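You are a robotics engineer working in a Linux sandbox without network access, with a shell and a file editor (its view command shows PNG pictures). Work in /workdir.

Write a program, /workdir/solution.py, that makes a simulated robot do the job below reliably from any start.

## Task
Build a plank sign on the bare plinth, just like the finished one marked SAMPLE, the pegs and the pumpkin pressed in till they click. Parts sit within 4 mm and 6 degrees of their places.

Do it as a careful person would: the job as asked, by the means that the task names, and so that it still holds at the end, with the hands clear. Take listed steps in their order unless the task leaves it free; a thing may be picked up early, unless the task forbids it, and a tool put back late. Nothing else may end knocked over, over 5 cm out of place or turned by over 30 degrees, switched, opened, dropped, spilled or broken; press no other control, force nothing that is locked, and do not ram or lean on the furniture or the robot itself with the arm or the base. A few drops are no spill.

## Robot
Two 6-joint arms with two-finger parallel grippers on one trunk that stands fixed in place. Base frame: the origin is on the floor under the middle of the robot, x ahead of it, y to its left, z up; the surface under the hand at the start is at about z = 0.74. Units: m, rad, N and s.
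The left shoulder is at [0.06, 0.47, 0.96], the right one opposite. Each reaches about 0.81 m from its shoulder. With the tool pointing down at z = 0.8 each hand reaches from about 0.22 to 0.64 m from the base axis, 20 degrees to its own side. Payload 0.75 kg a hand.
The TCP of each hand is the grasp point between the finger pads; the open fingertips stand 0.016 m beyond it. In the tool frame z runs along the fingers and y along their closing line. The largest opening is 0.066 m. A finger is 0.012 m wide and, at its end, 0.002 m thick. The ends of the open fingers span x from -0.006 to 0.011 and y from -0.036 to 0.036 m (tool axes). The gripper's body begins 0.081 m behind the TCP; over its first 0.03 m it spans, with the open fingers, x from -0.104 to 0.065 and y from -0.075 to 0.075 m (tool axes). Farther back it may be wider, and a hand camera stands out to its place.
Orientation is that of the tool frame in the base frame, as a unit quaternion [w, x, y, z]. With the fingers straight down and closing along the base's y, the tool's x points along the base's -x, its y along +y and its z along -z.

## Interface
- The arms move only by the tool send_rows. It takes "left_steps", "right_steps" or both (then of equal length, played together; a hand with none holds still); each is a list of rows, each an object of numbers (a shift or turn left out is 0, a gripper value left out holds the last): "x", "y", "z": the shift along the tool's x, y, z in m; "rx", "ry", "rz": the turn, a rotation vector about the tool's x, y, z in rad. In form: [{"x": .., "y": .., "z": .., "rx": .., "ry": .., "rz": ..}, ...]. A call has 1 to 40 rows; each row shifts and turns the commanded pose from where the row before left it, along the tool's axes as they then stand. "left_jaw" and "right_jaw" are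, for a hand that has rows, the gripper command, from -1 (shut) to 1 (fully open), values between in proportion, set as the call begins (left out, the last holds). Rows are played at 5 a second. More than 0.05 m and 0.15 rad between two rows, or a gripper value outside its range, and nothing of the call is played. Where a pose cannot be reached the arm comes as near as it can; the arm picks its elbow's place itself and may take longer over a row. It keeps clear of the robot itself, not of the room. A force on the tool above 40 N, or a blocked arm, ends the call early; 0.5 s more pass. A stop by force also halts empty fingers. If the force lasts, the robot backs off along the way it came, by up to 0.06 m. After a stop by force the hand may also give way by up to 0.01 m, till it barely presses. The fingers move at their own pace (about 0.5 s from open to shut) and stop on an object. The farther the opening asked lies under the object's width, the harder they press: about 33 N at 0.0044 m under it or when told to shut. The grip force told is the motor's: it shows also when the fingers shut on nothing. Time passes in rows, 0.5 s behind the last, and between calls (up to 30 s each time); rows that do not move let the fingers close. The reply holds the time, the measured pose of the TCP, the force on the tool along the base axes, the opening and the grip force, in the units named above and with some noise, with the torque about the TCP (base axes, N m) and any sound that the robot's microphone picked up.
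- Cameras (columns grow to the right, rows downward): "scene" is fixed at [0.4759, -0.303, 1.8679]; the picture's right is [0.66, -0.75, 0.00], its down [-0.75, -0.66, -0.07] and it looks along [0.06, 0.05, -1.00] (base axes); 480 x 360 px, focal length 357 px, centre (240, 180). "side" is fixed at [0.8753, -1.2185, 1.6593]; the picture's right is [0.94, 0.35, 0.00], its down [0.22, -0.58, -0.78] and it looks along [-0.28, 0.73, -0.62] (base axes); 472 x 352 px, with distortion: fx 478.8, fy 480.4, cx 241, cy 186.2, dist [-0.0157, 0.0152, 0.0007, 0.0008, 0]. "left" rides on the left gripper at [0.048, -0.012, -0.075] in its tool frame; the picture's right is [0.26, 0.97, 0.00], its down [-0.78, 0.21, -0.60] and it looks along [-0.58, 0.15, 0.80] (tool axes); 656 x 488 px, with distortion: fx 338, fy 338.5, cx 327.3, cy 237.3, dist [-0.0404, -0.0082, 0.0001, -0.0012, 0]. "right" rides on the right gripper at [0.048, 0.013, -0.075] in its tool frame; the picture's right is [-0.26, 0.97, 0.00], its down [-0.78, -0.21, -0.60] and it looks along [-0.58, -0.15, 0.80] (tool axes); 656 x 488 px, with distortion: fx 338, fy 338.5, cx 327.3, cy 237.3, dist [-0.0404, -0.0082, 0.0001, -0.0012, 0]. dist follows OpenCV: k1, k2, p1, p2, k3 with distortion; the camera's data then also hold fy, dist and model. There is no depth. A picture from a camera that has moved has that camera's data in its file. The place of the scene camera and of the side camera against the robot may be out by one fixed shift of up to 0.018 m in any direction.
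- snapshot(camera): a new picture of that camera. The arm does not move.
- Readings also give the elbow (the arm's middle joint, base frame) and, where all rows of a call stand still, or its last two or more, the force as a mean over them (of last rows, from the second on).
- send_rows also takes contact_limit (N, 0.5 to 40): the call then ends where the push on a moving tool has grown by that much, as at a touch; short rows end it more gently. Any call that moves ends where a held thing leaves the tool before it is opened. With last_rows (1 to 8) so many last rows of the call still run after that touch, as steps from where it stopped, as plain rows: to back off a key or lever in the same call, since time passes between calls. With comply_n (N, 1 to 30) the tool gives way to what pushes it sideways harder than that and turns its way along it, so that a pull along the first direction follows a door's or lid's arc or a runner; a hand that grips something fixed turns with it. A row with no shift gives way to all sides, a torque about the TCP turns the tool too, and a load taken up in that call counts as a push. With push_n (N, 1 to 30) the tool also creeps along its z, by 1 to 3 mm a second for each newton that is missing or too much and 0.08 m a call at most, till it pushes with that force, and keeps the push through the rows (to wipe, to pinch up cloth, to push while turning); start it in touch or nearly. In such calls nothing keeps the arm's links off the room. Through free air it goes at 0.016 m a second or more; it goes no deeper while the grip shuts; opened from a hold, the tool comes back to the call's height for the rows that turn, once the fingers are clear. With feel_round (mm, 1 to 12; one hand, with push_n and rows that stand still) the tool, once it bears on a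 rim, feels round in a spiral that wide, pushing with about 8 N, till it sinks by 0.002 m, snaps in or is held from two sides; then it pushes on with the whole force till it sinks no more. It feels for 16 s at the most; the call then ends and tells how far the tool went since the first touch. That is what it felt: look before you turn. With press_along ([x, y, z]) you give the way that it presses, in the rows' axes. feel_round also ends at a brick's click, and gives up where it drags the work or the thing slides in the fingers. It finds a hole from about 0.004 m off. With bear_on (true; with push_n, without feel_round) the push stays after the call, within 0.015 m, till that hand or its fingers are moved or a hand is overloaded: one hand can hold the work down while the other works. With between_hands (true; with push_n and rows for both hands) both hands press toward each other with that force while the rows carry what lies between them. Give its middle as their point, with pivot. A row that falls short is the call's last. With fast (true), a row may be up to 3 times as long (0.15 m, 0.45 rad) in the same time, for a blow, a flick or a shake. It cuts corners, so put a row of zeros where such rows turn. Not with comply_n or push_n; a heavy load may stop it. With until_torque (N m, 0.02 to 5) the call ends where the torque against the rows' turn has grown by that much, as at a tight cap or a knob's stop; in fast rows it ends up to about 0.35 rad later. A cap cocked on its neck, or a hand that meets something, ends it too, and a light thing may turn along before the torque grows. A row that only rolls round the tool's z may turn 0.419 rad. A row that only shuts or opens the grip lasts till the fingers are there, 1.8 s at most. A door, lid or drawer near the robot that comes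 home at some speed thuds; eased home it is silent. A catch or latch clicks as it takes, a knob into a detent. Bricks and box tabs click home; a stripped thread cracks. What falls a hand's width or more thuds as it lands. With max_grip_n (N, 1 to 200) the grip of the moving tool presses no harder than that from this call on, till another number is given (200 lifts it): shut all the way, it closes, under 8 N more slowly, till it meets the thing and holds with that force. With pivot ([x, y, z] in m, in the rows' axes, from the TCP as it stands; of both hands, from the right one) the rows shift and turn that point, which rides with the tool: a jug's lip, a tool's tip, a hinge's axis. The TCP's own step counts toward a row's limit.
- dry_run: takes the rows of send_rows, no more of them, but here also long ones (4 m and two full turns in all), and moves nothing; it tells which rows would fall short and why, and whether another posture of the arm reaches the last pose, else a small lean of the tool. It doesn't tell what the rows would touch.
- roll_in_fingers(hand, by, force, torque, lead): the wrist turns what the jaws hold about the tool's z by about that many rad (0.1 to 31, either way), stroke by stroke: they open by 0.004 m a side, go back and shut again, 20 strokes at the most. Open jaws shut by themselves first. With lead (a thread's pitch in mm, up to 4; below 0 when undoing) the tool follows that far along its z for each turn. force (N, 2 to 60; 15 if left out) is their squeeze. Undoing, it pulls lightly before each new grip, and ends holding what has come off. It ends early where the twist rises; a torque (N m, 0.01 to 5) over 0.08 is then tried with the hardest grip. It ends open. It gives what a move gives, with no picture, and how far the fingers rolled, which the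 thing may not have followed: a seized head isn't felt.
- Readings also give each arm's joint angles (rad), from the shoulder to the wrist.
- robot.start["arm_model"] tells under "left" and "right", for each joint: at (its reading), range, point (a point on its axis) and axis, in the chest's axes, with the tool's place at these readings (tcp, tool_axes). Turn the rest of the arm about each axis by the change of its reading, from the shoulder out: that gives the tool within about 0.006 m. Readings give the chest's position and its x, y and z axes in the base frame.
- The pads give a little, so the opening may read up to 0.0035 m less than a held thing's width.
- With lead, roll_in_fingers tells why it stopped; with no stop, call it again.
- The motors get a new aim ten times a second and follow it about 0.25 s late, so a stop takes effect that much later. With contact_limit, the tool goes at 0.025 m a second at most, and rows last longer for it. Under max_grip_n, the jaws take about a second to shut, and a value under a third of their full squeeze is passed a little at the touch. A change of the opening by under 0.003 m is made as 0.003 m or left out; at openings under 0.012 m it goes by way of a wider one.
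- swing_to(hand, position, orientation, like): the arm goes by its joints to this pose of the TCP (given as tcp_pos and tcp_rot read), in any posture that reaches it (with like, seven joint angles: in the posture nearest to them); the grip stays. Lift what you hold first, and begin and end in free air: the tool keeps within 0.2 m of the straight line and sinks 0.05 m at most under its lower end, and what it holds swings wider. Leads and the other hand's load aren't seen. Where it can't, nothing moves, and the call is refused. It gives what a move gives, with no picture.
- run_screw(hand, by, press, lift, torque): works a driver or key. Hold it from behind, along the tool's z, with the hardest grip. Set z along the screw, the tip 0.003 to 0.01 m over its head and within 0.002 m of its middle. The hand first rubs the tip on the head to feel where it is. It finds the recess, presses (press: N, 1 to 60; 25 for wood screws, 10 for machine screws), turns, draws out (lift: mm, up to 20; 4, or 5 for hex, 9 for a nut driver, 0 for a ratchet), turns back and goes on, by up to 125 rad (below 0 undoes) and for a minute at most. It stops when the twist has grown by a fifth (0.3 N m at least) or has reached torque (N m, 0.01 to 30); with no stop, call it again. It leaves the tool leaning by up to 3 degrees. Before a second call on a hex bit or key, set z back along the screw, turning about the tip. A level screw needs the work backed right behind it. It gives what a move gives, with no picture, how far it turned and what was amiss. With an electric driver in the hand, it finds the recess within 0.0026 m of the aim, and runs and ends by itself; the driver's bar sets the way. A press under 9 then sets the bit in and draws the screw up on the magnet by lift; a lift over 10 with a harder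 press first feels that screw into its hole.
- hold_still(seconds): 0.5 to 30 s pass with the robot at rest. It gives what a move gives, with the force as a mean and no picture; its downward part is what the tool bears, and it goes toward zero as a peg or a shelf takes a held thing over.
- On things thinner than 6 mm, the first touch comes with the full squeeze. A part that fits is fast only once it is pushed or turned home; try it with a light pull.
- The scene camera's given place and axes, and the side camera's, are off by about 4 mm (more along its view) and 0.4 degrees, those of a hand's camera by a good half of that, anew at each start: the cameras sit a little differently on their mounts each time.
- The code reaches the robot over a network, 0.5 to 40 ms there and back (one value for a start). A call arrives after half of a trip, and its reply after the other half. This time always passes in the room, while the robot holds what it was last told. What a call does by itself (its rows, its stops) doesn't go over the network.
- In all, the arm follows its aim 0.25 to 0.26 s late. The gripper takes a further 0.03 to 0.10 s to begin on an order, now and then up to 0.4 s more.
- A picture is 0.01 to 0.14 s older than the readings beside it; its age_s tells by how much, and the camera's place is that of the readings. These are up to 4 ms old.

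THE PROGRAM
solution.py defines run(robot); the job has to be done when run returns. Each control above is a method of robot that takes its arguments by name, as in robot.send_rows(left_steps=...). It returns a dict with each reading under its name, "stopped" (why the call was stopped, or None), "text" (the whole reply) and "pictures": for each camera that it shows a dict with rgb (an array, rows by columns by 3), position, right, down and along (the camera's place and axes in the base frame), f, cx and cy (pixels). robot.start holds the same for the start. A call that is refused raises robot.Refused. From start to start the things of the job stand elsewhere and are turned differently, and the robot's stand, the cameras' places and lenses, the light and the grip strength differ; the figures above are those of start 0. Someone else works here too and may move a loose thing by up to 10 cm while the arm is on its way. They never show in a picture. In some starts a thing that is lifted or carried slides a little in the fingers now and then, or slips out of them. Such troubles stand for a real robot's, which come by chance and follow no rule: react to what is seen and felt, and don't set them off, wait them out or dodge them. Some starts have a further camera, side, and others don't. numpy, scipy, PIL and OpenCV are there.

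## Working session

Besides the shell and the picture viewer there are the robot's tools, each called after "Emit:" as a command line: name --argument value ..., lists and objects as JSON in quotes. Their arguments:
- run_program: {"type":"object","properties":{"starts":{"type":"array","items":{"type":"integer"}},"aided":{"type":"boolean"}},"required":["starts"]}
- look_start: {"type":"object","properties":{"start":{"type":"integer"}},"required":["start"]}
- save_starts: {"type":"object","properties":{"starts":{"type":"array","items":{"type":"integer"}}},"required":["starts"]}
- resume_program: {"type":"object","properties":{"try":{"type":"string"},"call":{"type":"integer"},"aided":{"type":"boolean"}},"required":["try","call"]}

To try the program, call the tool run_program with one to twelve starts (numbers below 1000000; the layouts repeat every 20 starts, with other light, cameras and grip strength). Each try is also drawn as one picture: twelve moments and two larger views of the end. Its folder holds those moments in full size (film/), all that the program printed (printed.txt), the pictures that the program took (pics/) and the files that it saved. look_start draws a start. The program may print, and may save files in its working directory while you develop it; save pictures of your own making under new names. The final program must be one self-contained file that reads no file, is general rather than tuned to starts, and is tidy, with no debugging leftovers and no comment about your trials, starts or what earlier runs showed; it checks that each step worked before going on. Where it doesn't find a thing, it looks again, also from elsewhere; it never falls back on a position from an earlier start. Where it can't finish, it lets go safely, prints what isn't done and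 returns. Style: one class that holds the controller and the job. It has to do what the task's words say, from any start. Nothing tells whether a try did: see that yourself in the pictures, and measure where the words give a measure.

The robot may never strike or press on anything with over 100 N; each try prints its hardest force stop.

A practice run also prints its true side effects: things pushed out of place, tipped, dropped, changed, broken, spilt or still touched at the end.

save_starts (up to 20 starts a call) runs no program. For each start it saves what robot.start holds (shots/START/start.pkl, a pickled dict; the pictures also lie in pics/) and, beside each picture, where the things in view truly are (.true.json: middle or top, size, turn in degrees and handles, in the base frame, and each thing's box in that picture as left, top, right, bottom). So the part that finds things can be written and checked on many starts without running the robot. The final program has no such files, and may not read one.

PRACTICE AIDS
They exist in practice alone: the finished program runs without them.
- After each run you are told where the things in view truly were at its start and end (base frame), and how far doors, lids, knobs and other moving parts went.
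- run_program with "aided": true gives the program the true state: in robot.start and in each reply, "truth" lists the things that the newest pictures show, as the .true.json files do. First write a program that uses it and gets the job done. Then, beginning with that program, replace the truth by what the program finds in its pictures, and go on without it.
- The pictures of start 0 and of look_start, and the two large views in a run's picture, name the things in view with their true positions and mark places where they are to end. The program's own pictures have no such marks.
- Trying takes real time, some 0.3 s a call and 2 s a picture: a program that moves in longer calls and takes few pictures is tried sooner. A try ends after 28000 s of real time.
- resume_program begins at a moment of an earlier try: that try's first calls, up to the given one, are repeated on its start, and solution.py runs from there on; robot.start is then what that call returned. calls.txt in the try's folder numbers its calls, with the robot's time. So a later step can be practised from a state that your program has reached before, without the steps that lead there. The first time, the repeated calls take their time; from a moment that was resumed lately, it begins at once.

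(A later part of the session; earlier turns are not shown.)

View /workdir/dev/a.png

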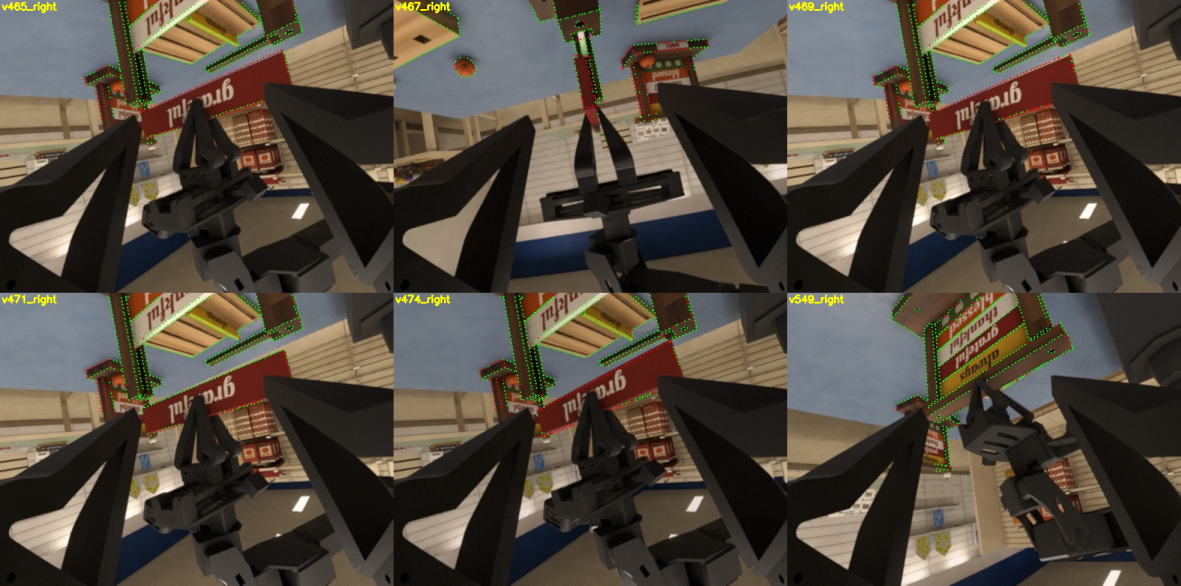

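```bash
cd /workdir; wc src/*.py; cat src/a_geometry.py src/b_shapes.py
```

```text
   189    984   6520 src/a_geometry.py
   257   1759  13602 src/b_shapes.py
   161   1132   8095 src/c_pictures.py
   145    737   7212 src/d_state.py
   293   1844  16653 src/e_seeing.py
   255   1636  13862 src/f_moving.py
   183    993   9417 src/g_survey.py
   210   1708  14052 src/h_planning.py
   301   1906  16442 src/i_handling.py
   145    681   6768 src/j_job.py
     4      3     47 src/z_run.py
  2143  13383 112670 total
"""Builds the plank sign on the bare plinth with two soft arms and their cameras.

A Kalman filter holds the poses of all things and the errors of arms and cameras;
every picture updates it by fitting the things' edges. A small planner picks grasps,
viewpoints and paths from that estimate, and each step is checked before the next.
"""
import itertools
import re
from types import SimpleNamespace as Record

import cv2
import numpy as np
from scipy.optimize import linear_sum_assignment
from scipy.sparse import csr_matrix
from scipy.sparse.csgraph import dijkstra
from scipy.spatial import ConvexHull
from scipy.spatial.transform import Rotation

X, Y, Z = np.eye(3)
HANDS = ("left", "right")
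OTHER = {"left": "right", "right": "left"}
TABLE = 0.74
CELL, MAP_CORNER, MAP_SIZE = 0.004, (0, -0.8), (400, 260)
SLACK = np.array([0.0005] * 3 + [0.002] * 3)
NUDGE = np.array([0.01, 0.01, 0, 0, 0, 0.08])
PLAY = np.array([0.002, 0.002, 0.002, 0.02, 0.02, 0.03])
LEAN = np.array([0.003, 0.001, 0.0005, 0.18, 0.005, 0.005])
SLIP = np.array([0.003, 0.0003, 0.003, 0.005, 0.06, 0.005])
SLIDE = np.array([0.008, 0.0005, 0.008, 0.01, 0.2, 0.01])
ROLL = np.array([0, 0, 0, 0.06, 0, 0.06])
TUMBLE = np.array([0.004, 0.004, 0.005, 0.2, 0.2, 0.2])
GOOD_FIT, ROUGH, BLOCKED, HOPELESS = 0.7, 0.0005, 8.0, 20


class Trouble(Exception):
    """A step didn't work."""


class Blocked(Trouble):
    """A step can't work as things stand."""


def among(thing, things):
    return any(thing is other for other in things)


# ---------------------------------------------------------------- rigid motions

def unit(v):
    v = np.asarray(v, float)
    return v / np.maximum(np.linalg.norm(v, axis=-1, keepdims=True), 1e-12)


def wrap(angle):
    return (angle + np.pi) % (2 * np.pi) - np.pi


def pose(axes=None, place=(0, 0, 0)):
    T = np.eye(4)
    T[:3, 3] = place
    if axes is not None:
        T[:3, :3] = axes
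    return T


def shift(*place):
    return pose(None, np.ravel(place))


def turn(vector, about=(0, 0, 0)):
    R = cv2.Rodrigues(np.asarray(vector, float))[0]
    return pose(R, about - R @ about)


def flat(x, y, yaw, z=TABLE):
    return shift(x, y, z) @ turn(yaw * Z)


def yaw_of(T):
    return np.arctan2(T[1, 0], T[0, 0])


def inv(T):
    return pose(T[:3, :3].T, -T[:3, :3].T @ T[:3, 3])


def move(T, points):
    return np.asarray(points) @ T[:3, :3].T + T[:3, 3]


def twist(v):
    return shift(v[:3]) @ turn(v[3:])


def untwist(T):
    return np.r_[T[:3, 3], Rotation.from_matrix(T[:3, :3]).as_rotvec()]


def between(A, B, part):
    return A @ twist(untwist(inv(A) @ B) * part)


def swing(a, b):
    """The shortest turn, as a rotation vector, from direction a to direction b."""
    axis = np.cross(a, b)
    return unit(axis) * np.arctan2(np.linalg.norm(axis), a @ b)


def adjoint(T):
    R, (x, y, z) = T[:3, :3], T[:3, 3]
    A = np.zeros((6, 6))
    A[:3, :3] = A[3:, 3:] = R
    A[:3, 3:] = np.array([[0, -z, y], [z, 0, -x], [-y, x, 0]]) @ R
    return A


# ---------------------------------------------------------------- arm kinematics

UPPER_ARM, CRANK, FOREARM, WRIST = np.hypot(0.3, 0.06), np.arctan2(0.06, 0.3), 0.3, 0.1997
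FLANGE = turn(np.pi / 2 * Y) @ shift(0, 0, WRIST)
LOWEST = np.array([-2.6, -1.5, 0.42, -2.9, 0.22, -2.95])
HIGHEST = np.array([2.6, 1.23, 2.7, 2.9, 2.0, 2.95])
STIFFNESS = np.array([180, 170, 290, 70, 110, 25])


def links(q):
    """The frames behind each joint, and the tool's, from the shoulder."""
    waist = turn(q[0] * Z)
    upper = waist @ turn((q[1] + CRANK) * Y)
    fore = upper @ shift(0, 0, UPPER_ARM) @ turn((q[2] - CRANK - np.pi / 2) * Y)
    roll = fore @ shift(FOREARM, 0, 0) @ turn(q[3] * X)
    pitch = roll @ turn(q[4] * Y)
    spin = pitch @ turn(q[5] * X)
    return np.array([waist, upper, fore, roll, pitch, spin, spin @ FLANGE])


def screws(frames):
    """The twist about the origin that each joint makes, one column a joint."""
    axes = frames[np.arange(6), :3, [2, 1, 1, 0, 1, 0]]
    return np.vstack([np.cross(frames[:6, :3, 3], axes).T, axes.T])


def angles(T):
    """Joint angles, elbow up, for tool poses from the shoulder; the arm straight if too far."""
    x, y, z = np.moveaxis(T[..., :3, 3] - T[..., :3, 2] * WRIST, -1, 0)
    cosine = (x * x + y * y + z * z - UPPER_ARM ** 2 - FOREARM ** 2) / (2 * UPPER_ARM * FOREARM)
    bend, waist = np.arccos(np.clip(cosine, -1, 1)), np.arctan2(y, x)
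    lean = np.arctan2(np.hypot(x, y), z) - np.arctan2(FOREARM * np.sin(bend), UPPER_ARM + FOREARM * np.cos(bend))
    c, s, up, out = np.cos(waist), np.sin(waist), np.cos(lean + bend), np.sin(lean + bend)
    fore = np.stack([c * out, s * out, up, -s, c, 0 * c, -c * up, -s * up, out], -1)
    M = fore.reshape(fore.shape[:-1] + (3, 3)) @ T[..., :3, :3]
    return np.stack([waist, lean - CRANK, bend + CRANK, np.arctan2(M[..., 1, 2], -M[..., 2, 2]),
                     np.arccos(np.clip(M[..., 0, 2], -1, 1)), np.arctan2(M[..., 0, 1], -M[..., 0, 0])], -1)


def strain(q):
    """How awkward postures are: infinite beyond the joints' limits, small well within them."""
    room = np.minimum(q - LOWEST, HIGHEST - q)
    return np.where((room > 0).all(-1), np.exp(-np.maximum(room, 0) / 0.17) @ (1, 1, 2, 1, 1, 1), np.inf)


def friction(q):
    """How far from each joint its aim has to lie to bear the arm, and within what band of that it sticks."""
    load = 23 * np.sin(q[1] + CRANK) + 13 * np.sin(q[1] + q[2]) + 2
    return np.array([[0, 1.5 - load, -5, 0, 0, 0], [2.5, 4.5 + 0.58 * abs(load), 8, 2, 2, 0]]) / 1000


def pointing(place, heading, tilt=0.0, roll=0.0):
    """A tool pose with the fingers down, then tilted toward the heading, then rolled."""
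    return shift(place) @ turn(heading * Z) @ turn((np.pi - tilt) * Y) @ turn(roll * Z)


def spaced(path, pace):
    """The postures after the first, filled in so that each is one row from the one before."""
    found = []
    for a, b in zip(path, path[1:]):
        count = 1
        while True:
            steps = [a + (b - a) * k / count for k in range(count + 1)]
            tools = np.array([links(q)[6] for q in steps])
            shifts = np.linalg.norm(np.diff(tools[:, :3, 3], axis=0), axis=1)
            turns = np.linalg.norm(np.diff(tools[:, :3, :3], axis=0), axis=(1, 2)) / np.sqrt(2)
            excess = max(shifts.max() / 0.04, turns.max() / 0.12, np.abs(b - a).max() / count / 0.15) / pace
            if excess <= 1:
                break
            count = max(count + 1, int(count * excess))
        found += steps[1:]
    return found


# ---------------------------------------------------------------- shapes

FACES = 14


def solid(points, colour=None):
    """A convex body: its corners and its planes, padded to a fixed count."""
    points = np.asarray(points, float)
    planes = np.unique(np.round(ConvexHull(points).equations, 6) + 0.0, axis=0)
    planes = np.vstack([planes, np.tile([0, 0, 0, -9.0], (FACES - len(planes), 1))])
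    return Record(points=points, planes=planes, colour=colour)


def box(xs, ys, zs, colour=None):
    return solid(list(itertools.product(xs, ys, zs)), colour)


def block(half_x, half_y, low, high, colour=None, x=0, y=0):
    return box((x - half_x, x + half_x), (y - half_y, y + half_y), (low, high), colour)


def drum(radius, low, high, colour):
    return solid([(x, y, z) for x, y in circle(radius * 0.92, 0, 0, 8) for z in (low, high)], colour)


def oblong(half_x, half_y, x=0, y=0):
    return [(x + i * half_x, y + j * half_y) for i, j in ((-1, -1), (1, -1), (1, 1), (-1, 1))]


def circle(radius, x, y, sides=10):
    radius /= np.cos(np.pi / sides)
    steps = np.arange(sides) * 2 * np.pi / sides
    return list(zip(x + radius * np.cos(steps), y + radius * np.sin(steps)))


def rim(outline, z, facing=Z):
    """Edges, as (start, end, normal, normal), round an opening in a level face."""
    return [((*a, z), (*b, z), facing, facing) for a, b in zip(outline, outline[1:] + outline[:1])]


def prism(outline, low, high):
    pairs = list(zip(outline, outline[1:] + outline[:1]))
    sides = [unit([b[1] - a[1], a[0] - b[0], 0]) for a, b in pairs]
    edges = []
    for i, (a, b) in enumerate(pairs):
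        edges += [((*a, high), (*b, high), Z, sides[i]), ((*a, low), (*b, low), -Z, sides[i]),
                  ((*a, low), (*a, high), sides[i - 1], sides[i])]
    return edges


def skin(body, spacing):
    """Points all over a body's surface."""
    found = [body.points]
    for a, b, c in body.points[ConvexHull(body.points).simplices]:
        n = int(max(np.linalg.norm([b - a, c - a, c - b], axis=1)) / spacing * 2) + 1
        i, j = np.triu_indices(n + 1)
        found.append(a + np.outer(i, b - a) / n + np.outer(j - i, c - a) / n)
    found = np.vstack(found)
    first = np.unique(np.round(found / spacing), axis=0, return_index=True)[1]
    return found[np.union1d(first, np.arange(len(body.points)))]


def shape(solids, edges=(), pieces=(), spacing=0.012):
    """What a thing looks like: its sharp edges, or the round pieces it is made of."""
    beads = []
    for number, (a, b, first, second) in enumerate(np.array(edges, float)):
        count = int(np.linalg.norm(b - a) / 0.0015) + 1
        beads += [(*(a + (b - a) * (k + 0.5) / count), *(b - a) / count, *first, *second, number)
                  for k in range(count)]
    return Record(solids=solids, beads=np.array(beads), pieces=pieces, roll=0 * ROLL,
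                  planes=np.array([body.planes for body in solids]),
                  cloud=np.vstack([skin(body, spacing) for body in solids]))


def knob(radius, half_height, shaft, stem, colour):
    """A pumpkin head on a pointed shaft, about the head's middle; seated, the head stays a little proud."""
    tip = -half_height - shaft
    arc, around = np.linspace(-np.pi / 2, np.pi / 2, 11), np.arange(28) * np.pi / 14
    head = zip(radius * (0.47 + 0.53 * np.cos(arc)), half_height * np.sin(arc))
    pin = zip([0.0011, 0.00265, 0.00265], [tip, tip + 0.007, 0])
    pieces = [np.array([(r * np.cos(a), r * np.sin(a), z) for r, z in line for a in around]) for line in (head, pin)]
    solids = [drum(radius, -half_height, half_height, colour), drum(0.00265, tip, -half_height, "tan"),
              drum(0.002, half_height, half_height + stem, "shade")]
    made = shape(solids, pieces=pieces)
    made.radius, made.tip, made.half_height, made.roll = radius, tip, half_height, ROLL
    made.depth = shaft - 0.0012
    return made


PLINTH_TOP, SOCKET_X, SOCKET_Y, SOCKET_HALF = 0.026, 0.1, 0.022, 0.0095
POST_TOP, POST_HALF, TENON, TENON_HALF = 0.181, 0.013, 0.022, 0.009
PLANK_HALF, PLANK_HIGH, PLANKS = 0.095, 0.036, 5
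RAIL_HALF, PEG_X, POST_HOLE, PUMPKIN_AT = 0.008, 0.104, -0.004, (0.085, -0.026)
RAIL_Z = PLINTH_TOP + POST_TOP + RAIL_HALF
MOUTH = [(0.013, -0.0072), (0.004, -0.0072), (0.004, 0.0072), (0.013, 0.0072)]

PLINTH = shape([block(0.135, 0.05, 0, PLINTH_TOP, "dark")]
               + [block(0.006, 0.006, 0.024, 0.025, "shade", x, SOCKET_Y) for x in (-SOCKET_X, SOCKET_X)],
               prism(oblong(0.135, 0.05), 0, PLINTH_TOP) + rim(circle(0.0032, *PUMPKIN_AT), PLINTH_TOP)
               + [edge for x in (-SOCKET_X, SOCKET_X)
                  for edge in rim(oblong(SOCKET_HALF, SOCKET_HALF, x, SOCKET_Y), PLINTH_TOP)])
PLAIN_POST = shape([block(POST_HALF, POST_HALF, 0, POST_TOP, "dark"), block(TENON_HALF, TENON_HALF, -TENON, 0, "tan")],
                   prism(oblong(POST_HALF, POST_HALF), 0, POST_TOP))
POST = shape(PLAIN_POST.solids,
             prism(oblong(POST_HALF, POST_HALF), 0, POST_TOP)
             + prism(oblong(TENON_HALF, TENON_HALF), -TENON, -0.001)[1::3]
             + prism(oblong(TENON_HALF, TENON_HALF), -TENON, -0.001)[2::3]
             + rim(MOUTH, POST_TOP)[:3] + rim(circle(0.0032, POST_HOLE, 0), POST_TOP)
             + [((POST_HALF, y, 0), (POST_HALF, y, POST_TOP - 0.007), X, X) for y in (-0.0046, 0.0046)])
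PLANK = shape([block(PLANK_HALF, 0.004, 0, PLANK_HIGH)],
              prism(oblong(PLANK_HALF, 0.004), 0, PLANK_HIGH))
RAIL = shape([block(0.125, 0.016, -RAIL_HALF, RAIL_HALF, "dark")],
             prism(oblong(0.125, 0.016), -RAIL_HALF, RAIL_HALF)
             + [edge for x in (-PEG_X, PEG_X) for up in (-1, 1)
                for edge in rim(circle(0.00375, x, 0), up * RAIL_HALF, up * Z)])
PEG = knob(0.0157, 0.0107, 0.0338, 0.007, "cream")
PUMPKIN = knob(0.0227, 0.0155, 0.021, 0.01, "orange")
PLANK_RACK = shape([block(0.105, 0.12, 0, 0.013, "tan")], prism(oblong(0.105, 0.12), 0, 0.013))
PLANK_SLOTS = [shift(0, 0.052 * (k - 2), 0.006) for k in range(PLANKS)]
POST_RACK = shape([block(0.1, 0.08, 0, 0.036, "tan")],
                  prism(oblong(0.1, 0.08), 0, 0.036)
                  + [edge for x in (-0.07, 0, 0.07) for edge in rim(circle(0.0035, x, -0.05), 0.036)])
SOCKETS = [shift(-SOCKET_X, SOCKET_Y, PLINTH_TOP), shift(SOCKET_X, SOCKET_Y, PLINTH_TOP) @ turn(np.pi * Z)]
POST_SLOTS = [shift(x, 0.05, 0.036) for x in (-0.045, 0.045)]
SAMPLE = shape([block(0.135, 0.05, 0, PLINTH_TOP, "dark"),
                block(0.125, 0.016, RAIL_Z - RAIL_HALF, RAIL_Z + RAIL_HALF, "dark", y=SOCKET_Y),
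                block(0.088, 0.004, PLINTH_TOP, RAIL_Z, y=SOCKET_Y),
                block(0.019, 0.019, PLINTH_TOP, 0.065, "orange", *PUMPKIN_AT)]
               + [block(POST_HALF, POST_HALF, PLINTH_TOP, RAIL_Z, "dark", x, SOCKET_Y)
                  for x in (-SOCKET_X, SOCKET_X)]
               + [block(0.013, 0.013, RAIL_Z + RAIL_HALF, 0.248, "cream", x, SOCKET_Y) for x in (-PEG_X, PEG_X)],
               prism(oblong(0.135, 0.05), 0, PLINTH_TOP)
               + prism(oblong(0.125, 0.016, y=SOCKET_Y), RAIL_Z - RAIL_HALF, RAIL_Z + RAIL_HALF)
               + [edge for x in (-SOCKET_X, SOCKET_X) for edge in
                  prism(oblong(POST_HALF, POST_HALF, x, SOCKET_Y), PLINTH_TOP, RAIL_Z - RAIL_HALF)[2::3]])


def plank_place(level):
    return shift(0, SOCKET_Y, PLINTH_TOP + level * PLANK_HIGH)


def rests(form):
    """The ways a thing can lie on the table, the usual one first."""
    if form.pieces:
        return [shift(0, 0, form.radius * 0.93) @ turn(-1.47 * Y), shift(0, 0, form.radius * 0.93) @ turn(-Y),
                shift(0, 0, -form.tip)]
    ways = [0 * X]
    if form is POST:
        ways += [untwist(turn(np.pi / 2 * Y) @ turn(k * np.pi / 2 * Z))[3:] for k in range(4)]
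    elif form is PLANK or form is RAIL:
        ways += [np.pi / 2 * X]
    return [shift(0, 0, -move(turn(way), form.cloud)[:, 2].min()) @ turn(way) for way in ways]


OPENING, SPARE = 0.066, 0.014
FINGER = shape([solid([(x, y, 0.016) for x in (-0.003, 0.0105) for y in (0, 0.0025)]
                      + [(x, y, -0.045) for x in (-0.031, 0.023) for y in (0, 0.029)]),
                box((-0.031, 0.023), (0, 0.035), (-0.08, -0.045))], spacing=0.005)
PALM = shape([box((-0.037, 0.027), (-0.075, 0.075), (-0.098, -0.076)),
              box((0.03, 0.066), (-0.026, 0.026), (-0.1, -0.073)),
              box((-0.115, -0.037), (-0.027, 0.027), (-0.14, -0.095)),
              box((-0.037, 0.035), (-0.036, 0.036), (-0.225, -0.098))], spacing=0.01)
LOWER_LINK = shape([box((-FOREARM - 0.03, 0.025), (-0.036, 0.036), (-0.036, 0.036))])
UPPER_LINK = shape([box((-0.07, 0.03), (-0.045, 0.045), (-0.12, UPPER_ARM + 0.03))])
PLATFORM = shape([box((-0.4, 0.19), (-0.9, 0.9), (0.7, 0.84))], spacing=1)
ROOM = shape([box((-0.4, 1.5), (-1.2, 1.2), (0.5, TABLE))] + PLATFORM.solids, spacing=1)
BOARD = shape([block(SOCKET_X + POST_HALF, POST_HALF, 0, RAIL_Z, y=SOCKET_Y)], spacing=0.02)
MIRROR = np.diag([1.0, -1, 1, 1])


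def planes_of(placed):
    """The planes, in the base frame, of shapes given with their poses."""
    return np.vstack([form.planes @ inv(T) for form, T in placed])


def heights(points, planes):
    """How far each point lies over each plane of each body."""
    rows = np.float32(planes.reshape(-1, 4))
    return (np.float32(points) @ rows[:, :3].T + rows[:, 3]).reshape(len(points), -1, FACES)


def gap(form, T, planes):
    """How near a shape comes to any of the bodies, up to 0.1 m."""
    points = move(T, form.cloud)
    middle = (points.min(0) + points.max(0)) / 2
    near = heights(middle[None], planes)[0].max(1) < np.linalg.norm(np.ptp(points, axis=0)) / 2 + 0.06
    return min(0.1, heights(points, planes[near]).max(2).min()) if near.any() else 0.1


def grasp(point, closing, approach, tilt, depth, width, cost):
    """A tool pose that pinches a point, depth behind the fingertips, tilted about the closing line.

    Its ways are the tool poses, each with a cost, from which shutting the fingers leads to it.
    """
    axes = turn(tilt * closing)[:3, :3] @ np.c_[np.cross(closing, approach), closing, approach]
    pinch = np.array([0.0035, 0, 0.016 - depth])
    T = pose(axes, point) @ shift(-pinch)
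    return Record(T=T, pinch=pinch, width=width, ways=T[None], costs=np.array([cost]))


def degrees(limit, step):
    return np.radians(np.arange(-limit, limit + 1, step))


def grasps(form):
    """The ways to take hold of a thing, in its own frame."""
    both, found = (1, -1), []
    if form.pieces:
        for tilt, depth in itertools.product(degrees(140, 10), (0.0105, 0.008, 0.0055)):
            found.append(grasp(0.002 * abs(np.sin(tilt)) * Z, Y, -Z, tilt, depth, 2 * form.radius,
                               0.9 * abs(tilt) + 0.15 * (tilt < 0) + 1.25 - 120 * depth))
    elif form is POST:
        for closing, tilt, height in itertools.product((Y, -Y, X, -X), degrees(90, 15), (0.166, 0.125, 0.085)):
            found.append(grasp(height * Z, closing, -Z, tilt, 0.016, 2 * POST_HALF, 0.3 * abs(closing[0]) + 4 * height))
    elif form is PLANK:
        for side, tilt, x in itertools.product(both, degrees(30, 10), (0, -0.015, 0.015, -0.03, 0.03)):
            found.append(grasp((x, 0, 0.026), side * Y, -Z, tilt, 0.01, 0.008, 1.5 * abs(tilt) + 20 * abs(x)))
    elif form is RAIL:
        for side, up, tilt, x in itertools.product(both, both, degrees(45, 15), (0, -0.03, 0.03, -0.08, 0.08)):
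            for closing, approach, width in ((Y, Z, 0.032), (Z, Y, 0.016)):
                found.append(grasp((x, 0, 0), side * closing, up * approach, tilt, 0.0035 - 0.004 * abs(tilt), width,
                                   0.7 * abs(tilt) + 500 * x * x))
    elif form is PLINTH:
        for end, side, tilt in itertools.product(both, both, degrees(40, 10)):
            for closing, wall in ((end * X, 0.135 - SOCKET_X - SOCKET_HALF), (Y, 0.05 - SOCKET_Y - SOCKET_HALF)):
                point = np.array([end * SOCKET_X, SOCKET_Y, PLINTH_TOP - 0.002]) + closing * (SOCKET_HALF + wall / 2)
                found.append(grasp(point, side * closing, -Z, tilt, 0.005 - 0.005 * abs(tilt), wall, abs(tilt)))
    skews = degrees(0 if form is POST else 32, 4)
    leans = np.clip(skews, -0.2, 0.2) * (form is PLANK)
    for hold in found:
        points = move(inv(hold.T), form.cloud)
        hold.back = shift(0, 0, min(-0.04, points[np.abs(points[:, 0]) < 0.025, 2].min() - 0.022))
        if form.pieces:
            hold.ways = np.array([turn(roll * Z) @ hold.T for roll in degrees(180, 10)[1:]])
        else:
            hold.ways = np.array([turn(lean * hold.T[:3, 0]) @ hold.T @ turn((skew - lean) * X, hold.pinch)
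                                  for skew, lean in zip(skews, leans)])
            hold.costs = hold.costs + 4 * np.abs(skews)
    return found


def rough_grasps(form, T):
    """Ways to take a peg or the pumpkin at T from above, good enough to lay it down elsewhere."""
    found, tilts = [], np.radians([-30, -15, 0, 15, 30, 40, 46, 50, 54])
    for heading, tilt, depth in itertools.product(degrees(180, 10)[1:], tilts, (0.009, 0.005, 0.001)):
        axes = pointing(0 * Z, heading, tilt)[:3, :3]
        _, closing, approach = axes.T @ T[:3, :3]
        if abs(closing[2]) < 0.83:
            found.append(grasp(0 * Z, closing, approach, 0, depth * form.radius / PEG.radius, 2 * form.radius,
                               3 * closing[2] ** 2 + abs(tilt) / 2 + 1.2 - 120 * depth))
            found[-1].back = shift(axes[2] * (0.022 + 1.3 * form.radius))
    return found


for graspable in (PEG, PUMPKIN, POST, PLANK, RAIL, PLINTH):
    graspable.grasps = grasps(graspable)
```

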